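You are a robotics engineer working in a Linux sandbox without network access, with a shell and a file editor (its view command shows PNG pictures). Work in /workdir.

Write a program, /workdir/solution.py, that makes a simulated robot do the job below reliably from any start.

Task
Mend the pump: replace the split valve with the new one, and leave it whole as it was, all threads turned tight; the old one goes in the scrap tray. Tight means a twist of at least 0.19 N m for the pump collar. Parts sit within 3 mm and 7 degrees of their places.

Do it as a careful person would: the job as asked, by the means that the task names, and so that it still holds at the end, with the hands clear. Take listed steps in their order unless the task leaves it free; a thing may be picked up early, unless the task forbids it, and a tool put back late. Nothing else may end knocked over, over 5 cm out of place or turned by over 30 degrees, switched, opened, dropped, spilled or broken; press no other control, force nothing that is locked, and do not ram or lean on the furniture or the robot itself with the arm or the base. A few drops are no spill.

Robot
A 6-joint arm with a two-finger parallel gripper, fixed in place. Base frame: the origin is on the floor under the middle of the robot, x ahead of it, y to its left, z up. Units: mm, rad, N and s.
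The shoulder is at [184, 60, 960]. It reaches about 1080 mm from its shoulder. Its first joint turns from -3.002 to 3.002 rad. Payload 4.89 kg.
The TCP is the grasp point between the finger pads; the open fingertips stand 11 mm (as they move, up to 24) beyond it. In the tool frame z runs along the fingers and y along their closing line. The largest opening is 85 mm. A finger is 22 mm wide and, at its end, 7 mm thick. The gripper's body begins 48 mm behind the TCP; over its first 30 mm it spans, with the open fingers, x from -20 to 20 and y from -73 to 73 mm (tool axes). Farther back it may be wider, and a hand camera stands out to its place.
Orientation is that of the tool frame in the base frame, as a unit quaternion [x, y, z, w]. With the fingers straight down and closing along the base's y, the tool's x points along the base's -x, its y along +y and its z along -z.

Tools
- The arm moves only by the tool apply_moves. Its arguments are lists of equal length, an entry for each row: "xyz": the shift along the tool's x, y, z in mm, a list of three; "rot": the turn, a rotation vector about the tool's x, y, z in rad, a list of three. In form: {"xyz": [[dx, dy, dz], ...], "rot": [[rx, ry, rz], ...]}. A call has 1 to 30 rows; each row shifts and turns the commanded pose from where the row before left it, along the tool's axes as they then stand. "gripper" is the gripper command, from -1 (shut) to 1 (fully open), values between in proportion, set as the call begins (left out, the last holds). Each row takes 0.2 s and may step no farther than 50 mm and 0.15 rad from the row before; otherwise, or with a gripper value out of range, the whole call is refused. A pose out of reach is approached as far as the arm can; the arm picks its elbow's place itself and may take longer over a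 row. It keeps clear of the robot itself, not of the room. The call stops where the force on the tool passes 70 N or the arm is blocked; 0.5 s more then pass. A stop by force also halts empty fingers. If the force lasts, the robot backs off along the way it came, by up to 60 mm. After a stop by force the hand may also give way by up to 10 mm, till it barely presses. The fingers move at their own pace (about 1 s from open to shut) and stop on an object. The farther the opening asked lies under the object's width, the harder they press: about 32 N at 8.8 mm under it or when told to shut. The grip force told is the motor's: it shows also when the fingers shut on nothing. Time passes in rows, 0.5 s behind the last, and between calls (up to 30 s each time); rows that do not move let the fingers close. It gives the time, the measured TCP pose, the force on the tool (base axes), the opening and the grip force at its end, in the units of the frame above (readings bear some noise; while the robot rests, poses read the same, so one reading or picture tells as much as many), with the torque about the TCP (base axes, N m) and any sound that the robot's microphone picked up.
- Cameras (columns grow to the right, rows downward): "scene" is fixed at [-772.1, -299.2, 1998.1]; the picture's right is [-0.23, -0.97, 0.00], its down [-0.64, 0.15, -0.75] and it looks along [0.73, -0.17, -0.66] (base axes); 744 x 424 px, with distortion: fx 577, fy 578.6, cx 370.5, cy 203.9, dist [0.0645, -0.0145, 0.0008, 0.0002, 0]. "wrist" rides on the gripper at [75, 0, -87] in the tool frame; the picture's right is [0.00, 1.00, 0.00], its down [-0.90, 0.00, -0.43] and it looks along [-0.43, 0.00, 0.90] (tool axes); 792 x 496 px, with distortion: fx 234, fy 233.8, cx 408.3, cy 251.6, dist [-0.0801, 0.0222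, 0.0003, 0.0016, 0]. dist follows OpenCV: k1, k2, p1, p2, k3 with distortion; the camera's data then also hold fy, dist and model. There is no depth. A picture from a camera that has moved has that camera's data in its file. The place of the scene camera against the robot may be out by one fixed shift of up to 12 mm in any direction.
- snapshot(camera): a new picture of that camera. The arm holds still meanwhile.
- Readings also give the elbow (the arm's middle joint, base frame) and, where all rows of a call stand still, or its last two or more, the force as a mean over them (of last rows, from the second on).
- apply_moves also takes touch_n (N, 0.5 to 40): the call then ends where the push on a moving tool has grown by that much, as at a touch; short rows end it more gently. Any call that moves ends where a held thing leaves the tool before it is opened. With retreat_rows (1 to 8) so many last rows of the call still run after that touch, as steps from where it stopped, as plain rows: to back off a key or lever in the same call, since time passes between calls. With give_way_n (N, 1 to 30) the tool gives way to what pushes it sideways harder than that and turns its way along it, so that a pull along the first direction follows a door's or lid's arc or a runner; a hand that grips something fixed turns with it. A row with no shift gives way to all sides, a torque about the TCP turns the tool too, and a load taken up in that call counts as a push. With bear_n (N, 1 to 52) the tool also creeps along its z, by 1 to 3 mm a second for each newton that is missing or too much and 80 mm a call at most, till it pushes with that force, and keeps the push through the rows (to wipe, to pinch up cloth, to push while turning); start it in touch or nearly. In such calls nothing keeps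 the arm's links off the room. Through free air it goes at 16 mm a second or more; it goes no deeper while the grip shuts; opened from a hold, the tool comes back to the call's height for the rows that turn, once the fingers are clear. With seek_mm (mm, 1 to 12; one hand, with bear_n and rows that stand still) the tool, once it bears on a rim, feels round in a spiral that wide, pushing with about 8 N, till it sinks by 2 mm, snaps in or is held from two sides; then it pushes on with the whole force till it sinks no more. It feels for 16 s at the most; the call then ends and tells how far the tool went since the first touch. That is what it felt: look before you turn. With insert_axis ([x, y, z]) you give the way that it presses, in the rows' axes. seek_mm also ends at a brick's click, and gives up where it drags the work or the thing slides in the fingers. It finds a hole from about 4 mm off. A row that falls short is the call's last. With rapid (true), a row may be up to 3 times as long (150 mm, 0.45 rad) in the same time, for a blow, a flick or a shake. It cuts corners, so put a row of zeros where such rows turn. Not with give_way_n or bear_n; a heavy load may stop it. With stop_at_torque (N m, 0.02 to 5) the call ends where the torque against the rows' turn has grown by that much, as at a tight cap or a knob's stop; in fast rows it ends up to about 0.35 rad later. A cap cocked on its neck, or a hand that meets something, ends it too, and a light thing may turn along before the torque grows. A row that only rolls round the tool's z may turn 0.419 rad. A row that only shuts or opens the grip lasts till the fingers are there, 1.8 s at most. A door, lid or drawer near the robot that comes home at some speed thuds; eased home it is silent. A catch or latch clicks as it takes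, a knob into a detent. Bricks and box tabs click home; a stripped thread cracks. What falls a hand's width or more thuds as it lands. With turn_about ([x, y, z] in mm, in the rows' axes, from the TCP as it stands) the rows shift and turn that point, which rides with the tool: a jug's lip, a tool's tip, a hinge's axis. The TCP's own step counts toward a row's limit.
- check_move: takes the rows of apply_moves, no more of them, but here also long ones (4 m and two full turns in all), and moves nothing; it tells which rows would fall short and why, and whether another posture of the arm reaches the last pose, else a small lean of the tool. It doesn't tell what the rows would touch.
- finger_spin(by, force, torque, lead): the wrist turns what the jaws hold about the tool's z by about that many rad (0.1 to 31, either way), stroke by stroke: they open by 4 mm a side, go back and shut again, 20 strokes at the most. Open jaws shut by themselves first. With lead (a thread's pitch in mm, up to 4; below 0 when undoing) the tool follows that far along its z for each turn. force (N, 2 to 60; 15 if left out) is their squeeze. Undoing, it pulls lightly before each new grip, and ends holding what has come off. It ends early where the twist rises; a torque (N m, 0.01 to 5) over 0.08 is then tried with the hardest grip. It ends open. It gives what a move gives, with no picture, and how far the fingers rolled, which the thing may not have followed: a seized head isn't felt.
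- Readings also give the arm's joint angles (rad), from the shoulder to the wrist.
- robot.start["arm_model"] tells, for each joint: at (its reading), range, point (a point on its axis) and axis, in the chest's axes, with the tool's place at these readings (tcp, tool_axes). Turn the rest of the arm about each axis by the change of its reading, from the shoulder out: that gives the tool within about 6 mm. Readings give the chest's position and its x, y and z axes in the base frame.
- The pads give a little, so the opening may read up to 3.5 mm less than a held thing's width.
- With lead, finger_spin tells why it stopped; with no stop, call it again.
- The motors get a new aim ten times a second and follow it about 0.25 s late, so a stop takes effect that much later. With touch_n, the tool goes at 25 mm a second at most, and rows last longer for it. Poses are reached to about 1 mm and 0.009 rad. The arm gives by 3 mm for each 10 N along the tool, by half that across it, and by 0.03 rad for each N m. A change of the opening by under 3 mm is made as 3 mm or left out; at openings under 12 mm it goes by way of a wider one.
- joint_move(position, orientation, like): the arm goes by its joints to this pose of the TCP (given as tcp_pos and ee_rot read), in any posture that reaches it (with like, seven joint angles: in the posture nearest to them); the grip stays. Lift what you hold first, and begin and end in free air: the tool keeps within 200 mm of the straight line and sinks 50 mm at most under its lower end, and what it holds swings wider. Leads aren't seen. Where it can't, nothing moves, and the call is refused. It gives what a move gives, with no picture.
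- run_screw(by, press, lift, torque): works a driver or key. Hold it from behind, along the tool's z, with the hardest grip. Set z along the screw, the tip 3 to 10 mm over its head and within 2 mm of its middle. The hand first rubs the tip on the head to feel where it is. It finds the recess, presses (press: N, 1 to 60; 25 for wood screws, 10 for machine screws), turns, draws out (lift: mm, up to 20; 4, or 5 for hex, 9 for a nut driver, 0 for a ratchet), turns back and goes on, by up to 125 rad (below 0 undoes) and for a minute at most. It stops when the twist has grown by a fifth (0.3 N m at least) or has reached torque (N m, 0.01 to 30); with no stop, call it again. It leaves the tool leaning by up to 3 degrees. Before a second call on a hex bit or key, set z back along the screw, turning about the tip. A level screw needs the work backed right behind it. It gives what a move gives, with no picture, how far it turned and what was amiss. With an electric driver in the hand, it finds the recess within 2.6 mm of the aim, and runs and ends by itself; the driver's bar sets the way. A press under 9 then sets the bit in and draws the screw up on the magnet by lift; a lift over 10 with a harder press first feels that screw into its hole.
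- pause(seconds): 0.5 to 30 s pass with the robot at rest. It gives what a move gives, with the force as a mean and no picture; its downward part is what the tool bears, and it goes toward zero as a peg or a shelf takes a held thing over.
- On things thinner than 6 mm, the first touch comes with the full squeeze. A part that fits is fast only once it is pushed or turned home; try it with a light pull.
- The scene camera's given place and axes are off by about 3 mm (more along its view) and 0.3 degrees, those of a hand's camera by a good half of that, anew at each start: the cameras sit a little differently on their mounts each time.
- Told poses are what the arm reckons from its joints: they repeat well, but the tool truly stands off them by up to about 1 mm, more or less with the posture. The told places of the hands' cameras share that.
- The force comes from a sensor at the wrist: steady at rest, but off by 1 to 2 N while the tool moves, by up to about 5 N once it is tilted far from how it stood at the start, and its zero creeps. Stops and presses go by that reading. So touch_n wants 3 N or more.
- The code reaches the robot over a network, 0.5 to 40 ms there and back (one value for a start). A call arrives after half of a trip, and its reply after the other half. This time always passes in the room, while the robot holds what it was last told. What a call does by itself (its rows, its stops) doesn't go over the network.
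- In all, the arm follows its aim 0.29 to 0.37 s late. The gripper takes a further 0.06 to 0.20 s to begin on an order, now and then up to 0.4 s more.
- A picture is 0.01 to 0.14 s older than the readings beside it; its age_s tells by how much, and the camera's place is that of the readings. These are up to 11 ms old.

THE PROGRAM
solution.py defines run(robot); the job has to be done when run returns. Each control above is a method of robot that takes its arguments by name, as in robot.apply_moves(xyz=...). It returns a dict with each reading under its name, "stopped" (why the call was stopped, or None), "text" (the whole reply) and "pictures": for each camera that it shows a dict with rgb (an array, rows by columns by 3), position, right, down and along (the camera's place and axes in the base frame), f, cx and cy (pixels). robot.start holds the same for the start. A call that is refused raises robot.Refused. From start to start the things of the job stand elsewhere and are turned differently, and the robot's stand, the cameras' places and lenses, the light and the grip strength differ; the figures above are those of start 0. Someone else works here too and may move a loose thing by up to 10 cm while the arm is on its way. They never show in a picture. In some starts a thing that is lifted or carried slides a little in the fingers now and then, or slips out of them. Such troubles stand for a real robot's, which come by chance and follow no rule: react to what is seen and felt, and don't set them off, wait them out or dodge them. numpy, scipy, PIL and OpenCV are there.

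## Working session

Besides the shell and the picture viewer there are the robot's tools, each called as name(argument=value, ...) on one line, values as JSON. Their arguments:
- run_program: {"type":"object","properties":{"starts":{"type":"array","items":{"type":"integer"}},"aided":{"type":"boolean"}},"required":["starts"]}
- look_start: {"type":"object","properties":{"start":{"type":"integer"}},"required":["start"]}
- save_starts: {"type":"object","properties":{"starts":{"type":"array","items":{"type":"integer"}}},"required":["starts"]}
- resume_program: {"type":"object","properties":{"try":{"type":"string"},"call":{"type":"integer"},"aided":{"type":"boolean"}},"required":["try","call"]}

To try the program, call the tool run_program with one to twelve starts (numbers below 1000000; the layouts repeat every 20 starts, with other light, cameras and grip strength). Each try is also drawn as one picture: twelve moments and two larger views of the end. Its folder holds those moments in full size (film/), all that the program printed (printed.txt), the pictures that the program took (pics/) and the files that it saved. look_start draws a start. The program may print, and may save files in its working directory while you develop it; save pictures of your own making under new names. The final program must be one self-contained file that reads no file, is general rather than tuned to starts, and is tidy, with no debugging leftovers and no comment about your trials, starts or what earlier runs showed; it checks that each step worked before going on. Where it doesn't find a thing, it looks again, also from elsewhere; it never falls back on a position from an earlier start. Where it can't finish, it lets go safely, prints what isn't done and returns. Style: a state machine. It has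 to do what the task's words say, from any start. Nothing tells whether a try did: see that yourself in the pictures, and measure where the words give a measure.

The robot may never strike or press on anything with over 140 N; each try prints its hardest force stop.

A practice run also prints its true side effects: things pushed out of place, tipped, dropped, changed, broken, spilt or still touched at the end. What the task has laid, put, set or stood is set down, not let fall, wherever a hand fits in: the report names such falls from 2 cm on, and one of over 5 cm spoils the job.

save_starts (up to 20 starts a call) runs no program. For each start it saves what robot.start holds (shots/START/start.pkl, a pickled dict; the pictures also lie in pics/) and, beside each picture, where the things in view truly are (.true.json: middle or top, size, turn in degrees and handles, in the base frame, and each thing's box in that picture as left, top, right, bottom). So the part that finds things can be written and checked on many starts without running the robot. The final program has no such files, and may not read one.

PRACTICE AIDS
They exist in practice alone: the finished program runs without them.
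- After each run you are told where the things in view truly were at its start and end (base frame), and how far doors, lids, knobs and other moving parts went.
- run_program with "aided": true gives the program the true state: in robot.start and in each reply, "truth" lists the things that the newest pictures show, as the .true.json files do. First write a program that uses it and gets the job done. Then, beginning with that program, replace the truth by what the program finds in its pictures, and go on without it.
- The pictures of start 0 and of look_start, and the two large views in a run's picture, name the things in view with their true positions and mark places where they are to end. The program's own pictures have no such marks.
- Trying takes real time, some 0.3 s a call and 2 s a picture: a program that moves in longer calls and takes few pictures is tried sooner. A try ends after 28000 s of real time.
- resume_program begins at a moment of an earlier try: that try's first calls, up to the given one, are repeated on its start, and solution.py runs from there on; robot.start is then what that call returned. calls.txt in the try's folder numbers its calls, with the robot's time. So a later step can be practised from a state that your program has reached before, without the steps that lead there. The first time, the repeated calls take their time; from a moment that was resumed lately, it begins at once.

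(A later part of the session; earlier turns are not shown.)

View /workdir/pics/a.png

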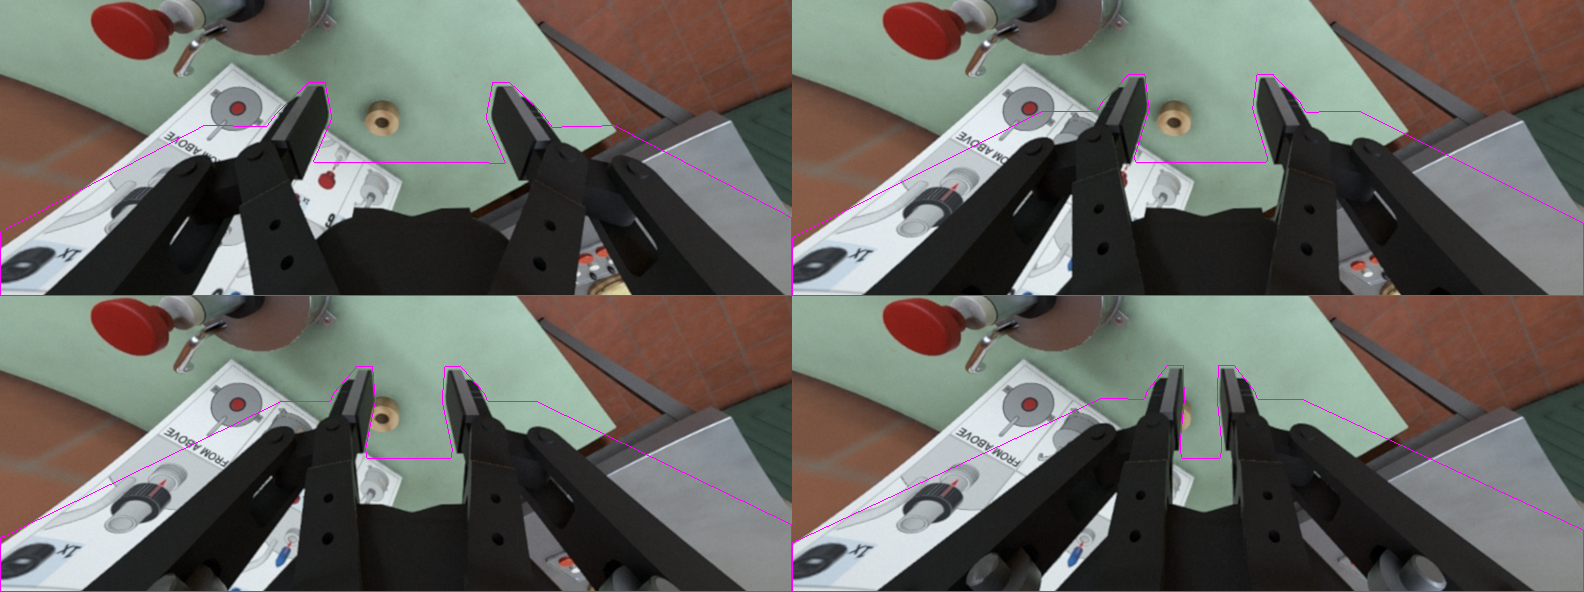

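```bash
cd /workdir; ls; ls dev runs; cat dev/p1_vision.py
```

```text
dev
pics
runs
shots
solution.py
start0
dev:
base.py
e1.py
e2.py
e3.py
e4.py
e5.py
e6.py
e7.py
e8.py
geo.py
mont.py
p1_vision.py
side.py
vt.py

runs:
002_start1
003_start0
004_start17
005_start17
006_start17
007_start17
008_start17
009_start17
010_start0
010_start1
010_start12
010_start13
010_start3
010_start6
011_start17
"""Mend the sauce pump: strip it, swap the split valve for the new one, rebuild it.

Units are mm, rad and N, in the robot's base frame unless a name says otherwise.
Every part is a solid of revolution; its pose is its foot (the middle of its
underside) and its axis (a unit vector from the foot towards its top).
"""
import itertools

import cv2
import numpy as np
from scipy.spatial.transform import Rotation

UP = np.array([0.0, 0.0, 1.0])
TOOL_X, TOOL_Y, TOOL_Z = np.eye(3)
STILL = np.zeros(3)


# ---------------------------------------------------------------- geometry

def unit(v):
    return v / np.linalg.norm(v, axis=-1, keepdims=True)


def level(angle):
    """The horizontal unit vector with this bearing."""
    return np.array([np.cos(angle), np.sin(angle), 0.0])


def bearing(v):
    return np.arctan2(v[1], v[0])


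def wrap(angle):
    return (angle + np.pi) % (2 * np.pi) - np.pi


def span(a, b):
    """Horizontal distance between points."""
    return np.linalg.norm((np.asarray(a) - b)[..., :2], axis=-1)


def at_height(point, z):
    return np.array([point[0], point[1], z])


def turn(rotvec):
    return Rotation.from_rotvec(rotvec).as_matrix()


def frame(z, x):
    """A rotation matrix with this z axis, and its x axis as near to x as can be."""
    x = x - z * (x @ z)
    x = unit(x if np.linalg.norm(x) > 1e-6 else np.cross(z, [0.6, 0.8, 0.1]))
    return np.column_stack([x, np.cross(z, x), z])


def grid(*axes):
    return np.array(list(itertools.product(*axes)), float)


class Shape:
    """A solid of revolution, given by its anticlockwise (radius, height) profile."""

    CELLS_PER_MM = 4

    def __init__(self, profile):
        self.profile = np.array(profile, float)
        self.radius, self.height = self.profile.max(axis=0)
        sides = unit(np.roll(self.profile, -1, axis=0) - self.profile)
        self.normals = np.column_stack([sides[:, 1], -sides[:, 0]])
        cells = np.round(self.profile * self.CELLS_PER_MM).astype(np.int32)
        solid = cv2.fillPoly(np.zeros(cells.max(axis=0)[::-1] + 4, np.uint8), [cells], 1)
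        self.solid = cv2.erode(solid, np.ones((5, 5), np.uint8)) > 0

    def outline(self, foot, axis, eye, step):
        """Points and tangents of the contours and sharp rims that show from eye."""
        axes = frame(axis, eye - foot)
        eye = (eye - foot) @ axes
        points, tangents = [], []
        for i, (r, h) in enumerate(self.profile):
            before, after = self.normals[i - 1], self.normals[i]
            if r > 2 and before[0] * after[1] - before[1] * after[0] > 0:
                phi = np.linspace(0, 2 * np.pi, 2 * int(np.pi * r / step + 2), endpoint=False)
                facing = [n[0] * (eye[0] * np.cos(phi) - r) + n[1] * (eye[2] - h) > 0
                          for n in (before, after)]
                sharp = before @ after < 0.5
                phi = phi[facing[0] | facing[1] if sharp else facing[0] ^ facing[1]]
                points.append(np.column_stack([r * np.cos(phi), r * np.sin(phi), h + 0 * phi]))
                tangents.append(np.column_stack([-np.sin(phi), np.cos(phi), 0 * phi]))
            if after[0] > 0.1:
                cos = (r - after[1] / after[0] * (eye[2] - h)) / max(eye[0], 1e-6)
                r_end, h_end = self.profile[(i + 1) % len(self.profile)]
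                count = max(1, round(np.hypot(r_end - r, h_end - h) / step))
                for sin in np.sqrt(1 - cos ** 2) * np.array([1, -1]) if abs(cos) < 1 else ():
                    start = np.array([r * cos, r * sin, h])
                    line = np.array([r_end * cos, r_end * sin, h_end]) - start
                    points.append(start + np.outer((np.arange(count) + 0.5) / count, line))
                    tangents.append(np.tile(unit(line), (count, 1)))
        points, tangents = np.vstack(points), np.vstack(tangents)
        shown = ~self.hides(points, eye)
        return foot + points[shown] @ axes.T, tangents[shown] @ axes.T

    def hides(self, points, eye):
        """Which points the solid hides from eye, both in the solid's own frame."""
        depths = np.arange(1.0, np.hypot(2 * self.radius, self.height), 2.0)
        rays = points[:, None] + unit(eye - points)[:, None] * depths[:, None]
        col = (np.hypot(rays[..., 0], rays[..., 1]) * self.CELLS_PER_MM).astype(int)
        row = np.floor(rays[..., 2] * self.CELLS_PER_MM).astype(int)
        rows, cols = self.solid.shape
        inside = self.solid[np.clip(row, -1, rows - 1), np.minimum(col, cols - 1)]
        return inside.any(axis=1)

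    def slices(self, foot, axis):
        """The outer surface, as point sets whose convex hulls make up the solid."""
        phi = np.linspace(0, 2 * np.pi, 24, endpoint=False)
        ring = np.column_stack([np.cos(phi), np.sin(phi), 0 * phi]) @ frame(axis, TOOL_X).T
        ends = zip(self.profile, np.roll(self.profile, -1, axis=0), self.normals)
        return [np.vstack([foot + h * axis + r * ring for r, h in (a, b)])
                for a, b, normal in ends if normal[0] > 0.1]


VALVE = Shape([(0, 0), (10, 0), (10, 23.5), (3.2, 33), (0, 34)])
BARREL = Shape([(11.5, 0), (19.5, 0), (19.5, 4), (15, 4), (15, 64), (11.5, 64)])
COLLAR = Shape([(20.5, 0), (26, 0), (26, 19), (16.3, 19), (16.3, 13), (20.5, 13)])
PLUNGER = Shape([(0, 0), (10.8, 0), (10.8, 30), (14.5, 30), (14.5, 40), (5, 40), (5, 56),
                 (11, 56), (11, 70), (20, 70), (20, 77), (19.1, 79.1), (17, 80), (0, 80)])
TANK = Shape([(0, 0), (81, 0), (78.5, 85), (0, 85)])
# The whole pump from its lid up, with its foot on the table.
PUMP = Shape([(0, 84), (78.5, 84), (78.5, 85), (20, 85), (20, 88), (26, 88), (26, 107),
              (15, 107), (15, 171), (5, 171), (5, 187), (11, 187), (11, 201), (20, 201),
              (20, 208), (19.1, 210.1), (17, 211), (0, 211)])

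# Heights over the table.
LID, NECK_TOP, SPOUT_TOP, TRAY_FLOOR, TRAY_RIM, CARD_TOP = 85, 97, 128, 4, 30, 270
TRAY_SIZE = np.array([130.0, 100.0])


def fingertip(opening):
    """How far the fingertips stand beyond the TCP."""
    return np.sqrt(57.2 ** 2 - (opening / 2 - 5.5) ** 2) - 32.8


# ---------------------------------------------------------------- pictures

class View:
    """One picture with its camera, and its colours taken against the table's."""

    def __init__(self, reply, camera="wrist", shift=STILL):
        picture = reply["pictures"][camera]
        self.tcp = np.array(reply["tcp_pos"], float)
        self.rot = Rotation.from_quat(reply["ee_rot"]).as_matrix()
        self.eye = np.array(picture["position"], float) + self.rot @ shift
        self.axes = np.array([picture[k] for k in ("right", "down", "along")], float)
        self.focal = np.array([picture["f"], picture.get("fy", picture["f"])])
        self.centre = np.array([picture["cx"], picture["cy"]])
        self.dist = np.array(picture.get("dist", np.zeros(5)), float)
        self.rgb = np.asarray(picture["rgb"], np.float32)
        self.size = self.rgb.shape[:2]
        self.clear = np.ones(self.size, bool)
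        if camera == "wrist":
            self.clear = ~self.mask(self.hand_solids(reply["opening"]), grow=1)
        self.measure_colours()
        self.gradients = {}

    def hand_solids(self, opening):
        half, tip = opening / 2, fingertip(opening)
        solids = [grid((-24, 24), (-60, 60), (-48, -75))]
        for side in (np.array([1, 1, 1]), np.array([1, -1, 1])):
            pad = grid((-11, 11), (half, half + 7.5), (tip, tip - 38))
            back = grid((-8, 8), (half + 7, half + 15), (tip - 20, tip - 38))
            links = np.vstack([grid((-19, 19), (half - 1, half + 28), (tip - 40, tip - 46)),
                               grid((-22, 22), (3, 90), (-75,))])
            solids += [np.vstack([pad, back]) * side, links * side]
        return [self.tcp + solid @ self.rot.T for solid in solids]

    def measure_colours(self):
        """Sets redness, blueness and lightness as log ratios to the green table top."""
        r, g, b = np.log(cv2.GaussianBlur(self.rgb, (0, 0), 0.8) + 8).transpose(2, 0, 1)
        red, blue = r - g, b - g
        green = (self.clear & (g > np.log(70)) & (red < -0.04) & (red > -0.42)
                 & (blue < 0.02) & (red + blue < -0.14))
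        usual = [np.median(c[green]) for c in (red, blue, g)] if green.sum() > 1500 else \
            [-0.18, -0.15, np.log(175)]
        self.red, self.blue, self.light = red - usual[0], blue - usual[1], g - usual[2]
        self.white = np.exp(usual[2])
        self.table = (self.clear & (np.hypot(self.red, self.blue) < 0.085)
                      & (self.light > -0.75) & (green.sum() > 1500))

    def project(self, points):
        local = (points - self.eye) @ self.axes.T
        flat = np.clip(local[..., :2] / np.maximum(local[..., 2:], 1.0), -4, 4)
        x, y = flat[..., 0], flat[..., 1]
        k1, k2, p1, p2, k3 = self.dist
        r2 = np.minimum(x * x + y * y, 4.5)
        radial = 1 + r2 * (k1 + r2 * (k2 + r2 * k3))
        bent = np.stack([x * radial + 2 * p1 * x * y + p2 * (r2 + 2 * x * x),
                         y * radial + p1 * (r2 + 2 * y * y) + 2 * p2 * x * y], axis=-1)
        return np.where(local[..., 2:] > 1.0, bent * self.focal + self.centre, -1e3)

    def rays(self, pixels):
        flat = ((np.reshape(pixels, (-1, 1, 2)) - self.centre) / self.focal).astype(float)
        flat = cv2.undistortPointsIter(flat, np.eye(3), self.dist, None, None, (3, 30, 1e-6))
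        return unit(np.column_stack([flat[:, 0], np.ones(len(flat))]) @ self.axes)

    def on_plane(self, pixels, z):
        """Where these pixels meet the level plane at height z."""
        rays = self.rays(pixels)
        return self.eye + rays * ((z - self.eye[2]) / np.minimum(rays[:, 2:], -1e-3))

    def pixel_size(self, point):
        return max((point - self.eye) @ self.axes[2], 1.0) / self.focal[0]

    def sample(self, image, pixels):
        """The image at the nearest pixels; zero outside the picture."""
        col, row = np.moveaxis(np.round(pixels).astype(int), -1, 0)
        inside = (col >= 0) & (row >= 0) & (col < self.size[1]) & (row < self.size[0])
        return image[row * inside, col * inside] * inside

    def mask(self, solids, grow=0):
        """The pixels that these convex point sets cover."""
        image = np.zeros(self.size, np.uint8)
        for solid in solids:
            if ((solid - self.eye) @ self.axes[2]).min() > 5:
                hull = cv2.convexHull(np.round(self.project(solid) * 4).astype(np.int32))
                cv2.fillConvexPoly(image, hull, 1, shift=2)
        return cv2.dilate(image, np.ones((2 * grow + 1,) * 2, np.uint8)) > 0

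    def blobs(self, mask, least=12):
        """The outer contours of the patches of a mask."""
        mask = cv2.morphologyEx((mask & self.clear).astype(np.uint8), cv2.MORPH_CLOSE,
                                np.ones((3, 3), np.uint8))
        contours, nesting = cv2.findContours(mask, cv2.RETR_CCOMP, cv2.CHAIN_APPROX_NONE)
        return [c for i, c in enumerate(contours)
                if nesting[0, i, 3] < 0 and cv2.contourArea(c) >= least]

    def edge_strength(self, points, tangents, blur):
        """How strongly the picture shows an edge along each tangent (arrays of n by m)."""
        if blur not in self.gradients:
            fine = cv2.resize(self.rgb / self.white, None, fx=2, fy=2, interpolation=cv2.INTER_CUBIC)
            fine = cv2.GaussianBlur(fine, (0, 0), 2 * blur)
            gain = np.hypot(blur, 0.8) / 4
            dx, dy = (cv2.Sobel(fine, cv2.CV_32F, *d, scale=gain) for d in ((1, 0), (0, 1)))
            self.gradients[blur] = np.dstack([np.einsum("ijk,ijk->ij", a, b)
                                              for a, b in ((dx, dx), (dx, dy), (dy, dy))])
        pixels = self.project(points)
        tx, ty = np.moveaxis(unit(self.project(points + 0.3 * tangents) - pixels + 1e-9), -1, 0)
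        where = (2 * pixels + 0.5).astype(np.float32)
        xx, xy, yy = np.moveaxis(cv2.remap(self.gradients[blur], where, None, cv2.INTER_LINEAR), -1, 0)
        along = np.maximum(xx * tx * tx + 2 * xy * tx * ty + yy * ty * ty, 0)
        across = np.maximum(xx + yy - along, 0)
        return np.maximum(np.sqrt(across) - np.sqrt(along), 0)


class Fit:
    """A shape's pose as one view shows it; support is the share of its edges seen."""

    def __init__(self, foot, axis, score=0.0, support=0.0):
        self.foot, self.axis, self.score, self.support = foot, axis, score, support


def best_step(view, shape, pose, freedoms, steps, blur, usable, cost=None):
    """The best of the poses that these steps along the freedoms lead to.

    A freedom is a shift and a turn about the shape's middle, as one row of six.
    """
    middle = pose.foot + pose.axis * shape.height / 2
    spacing = max(1.5 * blur, 1.5) * view.pixel_size(middle)
    points, tangents = shape.outline(pose.foot, pose.axis, view.eye, spacing)
    keep = view.sample(usable, view.project(points))
    if keep.sum() < max(12, 0.25 * len(keep)):
        return Fit(pose.foot, pose.axis)
    moves = steps @ freedoms
    turns = turn(moves[:, 3:])
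    moved = (points[keep] - middle) @ turns.transpose(0, 2, 1) + (middle + moves[:, :3])[:, None]
    strength = view.edge_strength(moved, tangents[keep] @ turns.transpose(0, 2, 1), blur)
    axes = turns @ pose.axis
    feet = middle + moves[:, :3] - axes * shape.height / 2
    scores = np.log1p(strength / 0.04).mean(axis=1) - (cost(feet, axes) if cost else 0)
    best = np.argmax(scores)
    return Fit(feet[best], axes[best], scores[best], (strength[best] > 0.025).mean())


def fit(view, shape, pose, freedoms, reach, usable=None, cost=None):
    """Fits the shape's edges to the picture, from pose and up to reach steps away."""
    usable = view.clear if usable is None else usable
    pixel = view.pixel_size(pose.foot + pose.axis * shape.height / 2)
    starts = [pose]
    if reach > 2 * pixel:
        count = min(int(np.ceil(reach / (2 * pixel))), 12 if len(freedoms) < 3 else 6)
        wide = grid(*[np.linspace(-reach, reach, 2 * count + 1)] * len(freedoms))
        starts.append(best_step(view, shape, pose, freedoms, wide, 1.6, usable, cost))
    near = grid(*[(0, -1, 1, -2, 2)] * len(freedoms))
    fits = []
    for found in starts:
        for size in (0.9, 0.7, 0.4, 0.25, 0.12):
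            found = best_step(view, shape, found, freedoms, near * size * pixel, 0.6, usable, cost)
        fits.append(found)
    return max(fits, key=lambda found: found.score)


SLIDE = np.eye(6)[:2]
SHIFT = np.eye(6)[:3]


def slide_and_swing(shape):
    return np.vstack([SLIDE, np.r_[STILL, UP * 2 / shape.height]])


def centroid(contour):
    moments = cv2.moments(contour)
    return np.array([moments["m10"], moments["m01"]]) / moments["m00"]


def sight_pump(view):
    """The best fit of the whole pump under any red patch that could be its knob."""
    fits = []
    for blob in view.blobs(view.red > 1.05, least=60):
        _, (width, length), _ = cv2.minAreaRect(blob)
        if min(width, length) < 0.5 * max(width, length):
            continue
        ray = view.rays(centroid(blob))[0]
        distance = 20 / np.sqrt(1 - np.median(view.rays(blob) @ ray) ** 2) * 0.93
        if not 90 < distance < 700 or ray[2] > -0.4:
            continue
        foot = view.eye + ray * distance - (PUMP.height - 5) * UP
        along_ray = np.vstack([SLIDE, np.r_[4 * ray, STILL]])
        fits.append(fit(view, PUMP, Fit(foot, UP), along_ray, 0.035 * distance))
    return max(fits, key=lambda found: found.score, default=None)
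```

```bash
cd /workdir; cat dev/base.py dev/e7.py dev/vt.py dev/mont.py; nproc; free -g
```

```text
import numpy as np, cv2, time
from scipy.spatial.transform import Rotation as Rot
def pose(r): return np.array(r['tcp_pos'],float), Rot.from_quat(r['ee_rot'])
def frame(z,x):
    z=np.array(z,float);z/=np.linalg.norm(z);x=np.array(x,float);x=x-z*(x@z);x/=np.linalg.norm(x)
    return Rot.from_matrix(np.c_[x,np.cross(z,x),z])
def down(a): return frame([0,0,-1],[np.cos(a),np.sin(a),0])
def G(w): return float(np.clip(w/42.5-1,-1,1))
class Arm:
    def __init__(s,robot):
        s.robot=robot; s.r=robot.start; s.p,s.R=pose(s.r); s.Rt=s.R
    def rows(s,p,R,step=40,rstep=0.14):
        p=np.array(p,float)
        rv=(s.R.inv()*R).as_rotvec()
        n=int(max(1,np.ceil(np.linalg.norm(p-s.p)/step),np.ceil(np.linalg.norm(rv)/rstep)))
        xyz=[];rot=[];Rc=s.R
        for i in range(n):
            xyz.append(Rc.inv().apply((p-s.p)/n).tolist());rot.append((rv/n).tolist());Rc=Rc*Rot.from_rotvec(rv/n)
        return xyz,rot
    def go(s,p,R=None,step=40,rstep=0.14,hold=1,**kw):
        R=s.Rt if R is None else R
        s.Rt=R
        xyz,rot=s.rows(p,R,step,rstep)
        xyz+=[[0,0,0]]*hold;rot+=[[0,0,0]]*hold
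        for i in range(0,len(xyz),30):
            s.r=s.robot.apply_moves(xyz=xyz[i:i+30],rot=rot[i:i+30],**kw)
            if s.r['stopped']: break
        s.p,s.R=pose(s.r)
        s.log('go')
        return s.r
    def log(s,tag):
        r=s.r;print(tag,*s.p,'j6',r['joint angles'][6],'F',*r['force'],'T',*r['wrist_torque'],'op',r['opening'],r['finger_force'],*[l.replace('the force on the tool changed by as much as was asked; the commanded pose now lies on the row\'s line, as far along as the tool got','touch') for l in s.extra() if not l.startswith('mean')])
    def extra(s):
        skip=('clock','tcp_pos','ee_rot','force:','wrist_torque','opening','finger_force','joint angles','elbow','chest','joints allow','truth','pictures')
        return [l for l in s.r['text'].split('\n') if not l.startswith(skip)]
    def do(s,xyz,rot=None,**kw):
        return s.sync(s.robot.apply_moves(xyz=xyz,rot=rot or [[0,0,0]]*len(xyz),**kw),'do')
    def grip(s,w):
        return s.do([[0,0,0]],gripper=G(w))
    def sync(s,r,tag=''):
        s.r=r; s.p,s.R=pose(r); s.log(tag)
        return r
    def snap(s,cam='wrist',show=True):
        r=s.robot.snapshot(camera=cam)
        s.truth={t['name']:t for t in r.get('truth',[])}
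        if show:
            s.seen=getattr(s,'seen',{})
            now={t['name']:(tuple(int(v) for v in t.get('centre',t.get('top'))),t.get('tilt'),int(t['yaw'])%360) for t in s.truth.values()}
            print('  snap',*[f'{k} {v}' for k,v in now.items() if s.seen.get(k)!=v]);s.seen.update(now)
        return r['pictures'][cam]
Z=np.array([0,0,1.])
def stretch(p,R):
    z=R.apply([0,0,1.]);W=p-242*z-[60,0,960];q=np.arctan2(W[1],W[0])-np.arcsin(134/np.hypot(W[0],W[1]))
    n=np.array([-np.sin(q),np.cos(q),0]);o=np.cross(z,n);o/=np.linalg.norm(o)
    return np.linalg.norm(W-134*n-100*o)
def lean(ang,t): return down(ang)*Rot.from_rotvec([0,-t,0])
def az(p): return np.arctan2(p[1],p[0]-60)+np.pi
def need(p,zs):
    for t in np.arange(0,0.9,0.05):
        if all(stretch(np.array([p[0],p[1],z]),lean(az(p),t))<808 for z in zs): return t
class Lost(Exception): pass
def run(robot):
    a=Arm(robot);T={}
    def see(cam='wrist'):
        a.snap(cam);T.update(a.truth)
    def at(n):
        t=T[n];return np.array(t.get('centre',t.get('top')),float)*[1,1,0]
    def go(p,R=None,**k):
        r=a.go(p,R,**k)
        if r['stopped'] and 'touch_n' not in k or (r['stopped'] and 'as much' not in r['stopped']): raise Lost(r['stopped'])
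        return r
    def over(p,z,R=None,**k):
        if a.p[2]<z-3: go([a.p[0],a.p[1],z])
        go(p+z*Z,R,**k)
    for t in robot.start['truth']: T[t['name']]=t
    P=at('pump barrel');RP=down(az(P))
    try:
        u=(P-[60,0,0]);u/=np.linalg.norm(u)
        go(np.array([60,0,0])+u*600+1100*Z,RP);see()
        go(P+1000*Z,RP,gripper=G(56));see()
        go(P+1000*Z,down(az(P)+1.5));see();go(P+1000*Z,down(az(P)-1.5));see();go(P+1000*Z,RP)
        Q=at('plunger rest');V=at('new valve');S=at('spump scrap')
        yaw=np.radians(T['pump barrel']['yaw'])
        spots=[]
        for r in (170,200,230):
            for d in np.radians(np.arange(-180,180,10)):
                c=P+r*np.array([np.cos(d),np.sin(d),0]);loc=Rot.from_rotvec([0,0,-yaw]).apply(c-P)
                if -100<loc[1]<60 and np.linalg.norm(c-V)>110 and np.linalg.norm(c-Q)>120 and np.linalg.norm(c-S)>150 and stretch(c+930*Z,RP)<800 and all(np.linalg.norm(c-o)>110 for o in spots): spots.append(c)
        print('spots',spots)
        if len(spots)<2:
            spots=[]
            for r in (170,200,230,300,350,400,450):
              for d in np.radians(np.arange(-180,180,10)):
                c=P+r*np.array([np.cos(d),np.sin(d),0]);loc=Rot.from_rotvec([0,0,-yaw]).apply(c-P)
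                if -130<loc[1]<100 and np.linalg.norm(c-V)>110 and np.linalg.norm(c-Q)>120 and np.linalg.norm(c-S)>150 and stretch(c+930*Z,RP)<800 and all(np.linalg.norm(c-o)>110 for o in spots): spots.append(c)
        C,B=spots[:2]
        tang=lambda c: down(az(P)+(np.arctan2(*(c-P)[1::-1])-az(P)+np.pi/2)%np.pi-np.pi/2)
        tq=need(Q,(826,900));print('rest',Q,'lean',tq)
        RPq=lean(az(P),tq);RQ=lean(az(Q),tq);off=lambda R:-8*R.apply([0,0,1.])
        go(P+1000*Z,RPq);go(P+945*Z+off(RPq),step=20);a.grip(0);go(a.p+45*Z,step=10);see()
        Q=at('plunger rest')
        go((Q+P)/2+990*Z);go(Q+880*Z+off(RQ),RQ);see()
        d=at('plunger rest')-at('pump plunger');go(a.p+d)
        go(a.p-70*Z,step=4,touch_n=4);a.grip(56);see();go(a.p+70*Z);go((Q+P)/2+980*Z)
        go(P+980*Z,RP,gripper=G(64));go(P+856*Z,step=20)
        for i in range(5):
            a.sync(robot.finger_spin(by=-12,force=30,lead=-2),'spin')
            if 'come off' in a.r['text']: break
        see();go(P+935*Z,step=10);go(C+935*Z,tang(C));go(C+790*Z);see();go(C+750*Z,step=4,touch_n=4);a.grip(64);over(C,940);see()
        go(P+940*Z,RP,gripper=G(46));go(P+895*Z);a.grip(0);go(P+935*Z,step=10);go(B+935*Z,tang(B));go(B+815*Z);see();go(B+780*Z,step=4,touch_n=4);a.grip(46);over(B,900);see()
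        go(P+900*Z,RP,gripper=G(36));go(P+865*Z);a.grip(0);go(P+915*Z,step=10);see();S=at('spump scrap')
        go(S+915*Z,down(az(S)));see();S=at('spump scrap');go(S+800*Z);go(S+760*Z,step=4,touch_n=4);a.grip(34);over(S,915);see()
        tv=need(V,(780,915));RV=lean(az(V),tv);print('lean',tv)
        go(V+915*Z,RV);see();V=at('new valve');go(V+850*Z+off(RV));see();V=at('new valve')
        zv=RV.apply([0,0,1.]);go(V+(757+11*np.sin(tv))*Z-24*zv,step=20);a.grip(0);see();over(a.p*[1,1,0],915)
        RPv=lean(az(P),tv);go(P+915*Z,RPv);see()
        def put(name,zc,down_by):
            go(a.p+(zc-T[name]['centre'][2])*Z+P-at(name));see();go(a.p+P-at(name))
            go(a.p-down_by*Z,step=3,touch_n=4);see()
        put('new valve',862,30);a.grip(34);see()
        over(P,915);go(B+915*Z,tang(B),gripper=G(46));see();B=at('pump barrel');go(B+797*Z,step=20);a.grip(0);over(B,935);go(P+935*Z,RP);see()
        put('pump barrel',900,40);a.grip(46);see()
        over(P,940);go(C+940*Z,tang(C),gripper=G(64));see();C=at('pump collar');go(C+768*Z,step=20);a.grip(0);over(C,940);go(P+940*Z,RP);see()
        put('pump collar',917,90)
        a.do([[0,0,0]]*5,bear_n=5);see()
        for i in range(5):
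            a.sync(robot.finger_spin(by=12,force=30,lead=2,torque=0.3),'spin'); see()
            if 'stopped' in a.r['text']: break
        over(P,960);go((Q+P)/2+960*Z,gripper=G(56));go(Q+890*Z+off(RQ),RQ);see();Q=at('plunger top')
        go(Q+818*Z+off(RQ),step=20);a.grip(0);go(a.p+60*Z,step=10);go((Q+P)/2+990*Z);go(P+992*Z+off(RPq),RPq);see()
        put('pump plunger',942,50);a.grip(56);go(a.p+50*Z);see()
    except Lost as e:
        print('LOST',e);see();robot.pause(seconds=3);see();see('scene')
from p1_vision import *
import json,glob,pickle
def reply(path,opening):
    c=json.load(open(path.replace('.png','.json')));c['rgb']=cv2.imread(path)[:,:,::-1].copy()
    A=np.array([c['right'],c['down'],c['along']]).T
    N=np.array([[0,1,0],[-0.9027,0,-0.4302],[-0.4302,0,0.9027]]).T
    R=Rotation.from_matrix(A@N.T)
    return {'pictures':{'wrist':c},'tcp_pos':np.array(c['position'])-R.apply([75,0,-87]),'ee_rot':R.as_quat(),'opening':opening}
def draw(v,items,sc=3,box=None,mask=True):
    im=cv2.resize(v.rgb.astype(np.uint8)[:,:,::-1],None,fx=sc,fy=sc,interpolation=cv2.INTER_CUBIC)
    if mask:
        cs,_=cv2.findContours(cv2.resize((~v.clear).astype(np.uint8),None,fx=sc,fy=sc,interpolation=cv2.INTER_NEAREST),cv2.RETR_LIST,1);cv2.drawContours(im,cs,-1,(255,0,255),1)
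    for sh,f in items:
        if f is None: continue
        p,_=sh.outline(f.foot,f.axis,v.eye,1.5*v.pixel_size(f.foot))
        for u in v.project(p): cv2.circle(im,tuple(np.round((u+0.5)*sc-0.5).astype(int).tolist()),1 if sc>2 else 0,(0,255,255),-1)
    if box is not None:
        x,y,w=box;im=cv2.copyMakeBorder(im,*[int(w*sc)]*4,0);im=im[int(y*sc):int(y*sc)+int(2*w*sc),int(x*sc):int(x*sc)+int(2*w*sc)]
    return np.ascontiguousarray(im)
def tile(ims,cols,name='a'):
    ims=list(ims)
    while len(ims)%cols: ims.append(ims[0]*0)
    cv2.imwrite(f'/workdir/pics/{name}.png',np.vstack([np.hstack(ims[i:i+cols]) for i in range(0,len(ims),cols)]))
import sys,cv2,glob,numpy as np
# mont.py run cols scale crop(x0,y0,x1,y1|-) idx...
run=glob.glob(f'/workdir/runs/{sys.argv[1]}*')[0];cols=int(sys.argv[2]);sc=float(sys.argv[3]);crop=sys.argv[4]
fs=[f for f in sorted(glob.glob(run+'/pics/*_wrist.png'))]
if len(sys.argv)>5: fs=[fs[int(i)] for i in sys.argv[5:]]
ims=[]
for f in fs:
    im=cv2.imread(f)
    if crop!='-':
        x0,y0,x1,y1=map(int,crop.split(','));im=im[y0:y1,x0:x1]
    im=cv2.resize(im,None,fx=sc,fy=sc,interpolation=cv2.INTER_CUBIC if sc>1 else cv2.INTER_AREA)
    cv2.putText(im,f.split('/')[-1][:3],(3,16),0,0.6,(0,255,255),2);ims.append(im)
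while len(ims)%cols: ims.append(ims[0]*0)
cv2.imwrite('/workdir/pics/a.png',np.vstack([np.hstack(ims[i:i+cols]) for i in range(0,len(ims),cols)]))
2
               total        used        free      shared  buff/cache   available
Mem:               3           0           3           0           0           3
Swap:              0           0           0
```

```bash
cd /workdir; ls runs/010_start0 runs/010_start0/pics | head -30; ls runs/010_start0/pics | wc -l; cat shots/0/pics/000_scene.true.json 2>/dev/null | head -c 2500; ls shots/0 shots/0/pics
```

```text
runs/010_start0:
calls.txt
film
film.png
pics
printed.txt
solution.py

runs/010_start0/pics:
000_scene.json
000_scene.png
000_wrist.json
000_wrist.png
002_wrist.json
002_wrist.png
004_wrist.json
004_wrist.png
007_wrist.json
007_wrist.png
010_wrist.json
010_wrist.png
017_wrist.json
017_wrist.png
021_wrist.json
021_wrist.png
026_wrist.json
026_wrist.png
036_wrist.json
036_wrist.png
041_wrist.json
82
{"time_s": 0.0, "things": [{"name": "new valve", "centre": [757.0, -648.0, 757.0], "size": [20.0, 20.0, 34.0], "yaw": -104.0, "tilt": 0, "foot_top_z": [740.0, 774.0], "box": [364, 171, 370, 180]}, {"name": "pump barrel", "centre": [520.0, -645.0, 869.0], "size": [39.0, 39.0, 64.0], "yaw": 180.0, "tilt": 0, "foot_top_z": [837.0, 901.0], "box": [378, 186, 389, 202]}, {"name": "pump plunger", "centre": [520.0, -645.0, 904.0], "size": [29.0, 29.0, 66.0], "yaw": 180.0, "tilt": 0, "foot_top_z": [871.0, 937.0], "box": [379, 180, 389, 188]}, {"name": "pump collar", "centre": [520.0, -645.0, 838.0], "size": [52.0, 52.0, 19.0], "yaw": 180.0, "tilt": 0, "foot_top_z": [828.0, 847.0], "box": [375, 194, 392, 209]}, {"name": "plunger top", "centre": [520.0, -645.0, 939.0], "size": [40.0, 40.0, 24.0], "yaw": 180.0, "tilt": 0, "foot_top_z":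 [927.0, 951.0], "box": [377, 168, 390, 181]}, {"name": "spump scrap", "top": [203.0, -638.0, 744.0], "size": [124.0, 94.0], "yaw": -164.0}]}shots/0:
pics
start.pkl

shots/0/pics:
000_scene.json
000_scene.png
000_scene.true.json
000_wrist.json
000_wrist.png
000_wrist.true.json
```

View /workdir/start0/pics/000_scene.png

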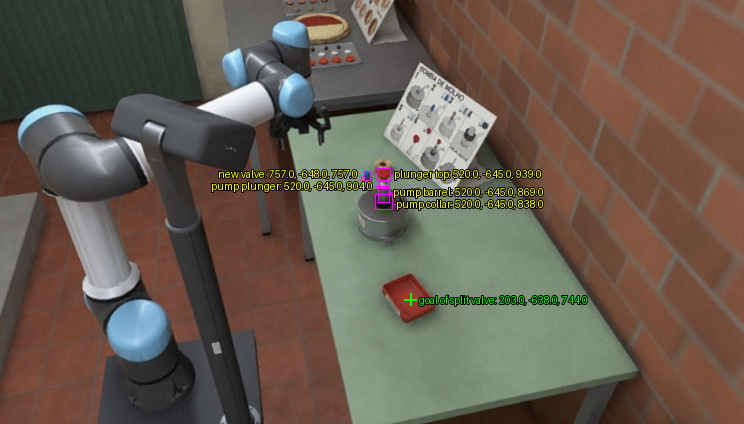

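```bash
cd /workdir/dev; python3 mont.py 010_start0 4 0.6 - 1 2 3 5 6 8 9 10 11 12 13 14 15 16 17 18 19 20 21 22; ls ../runs/010_start0/pics/*_wrist.png | wc -l
```

```text
40
```

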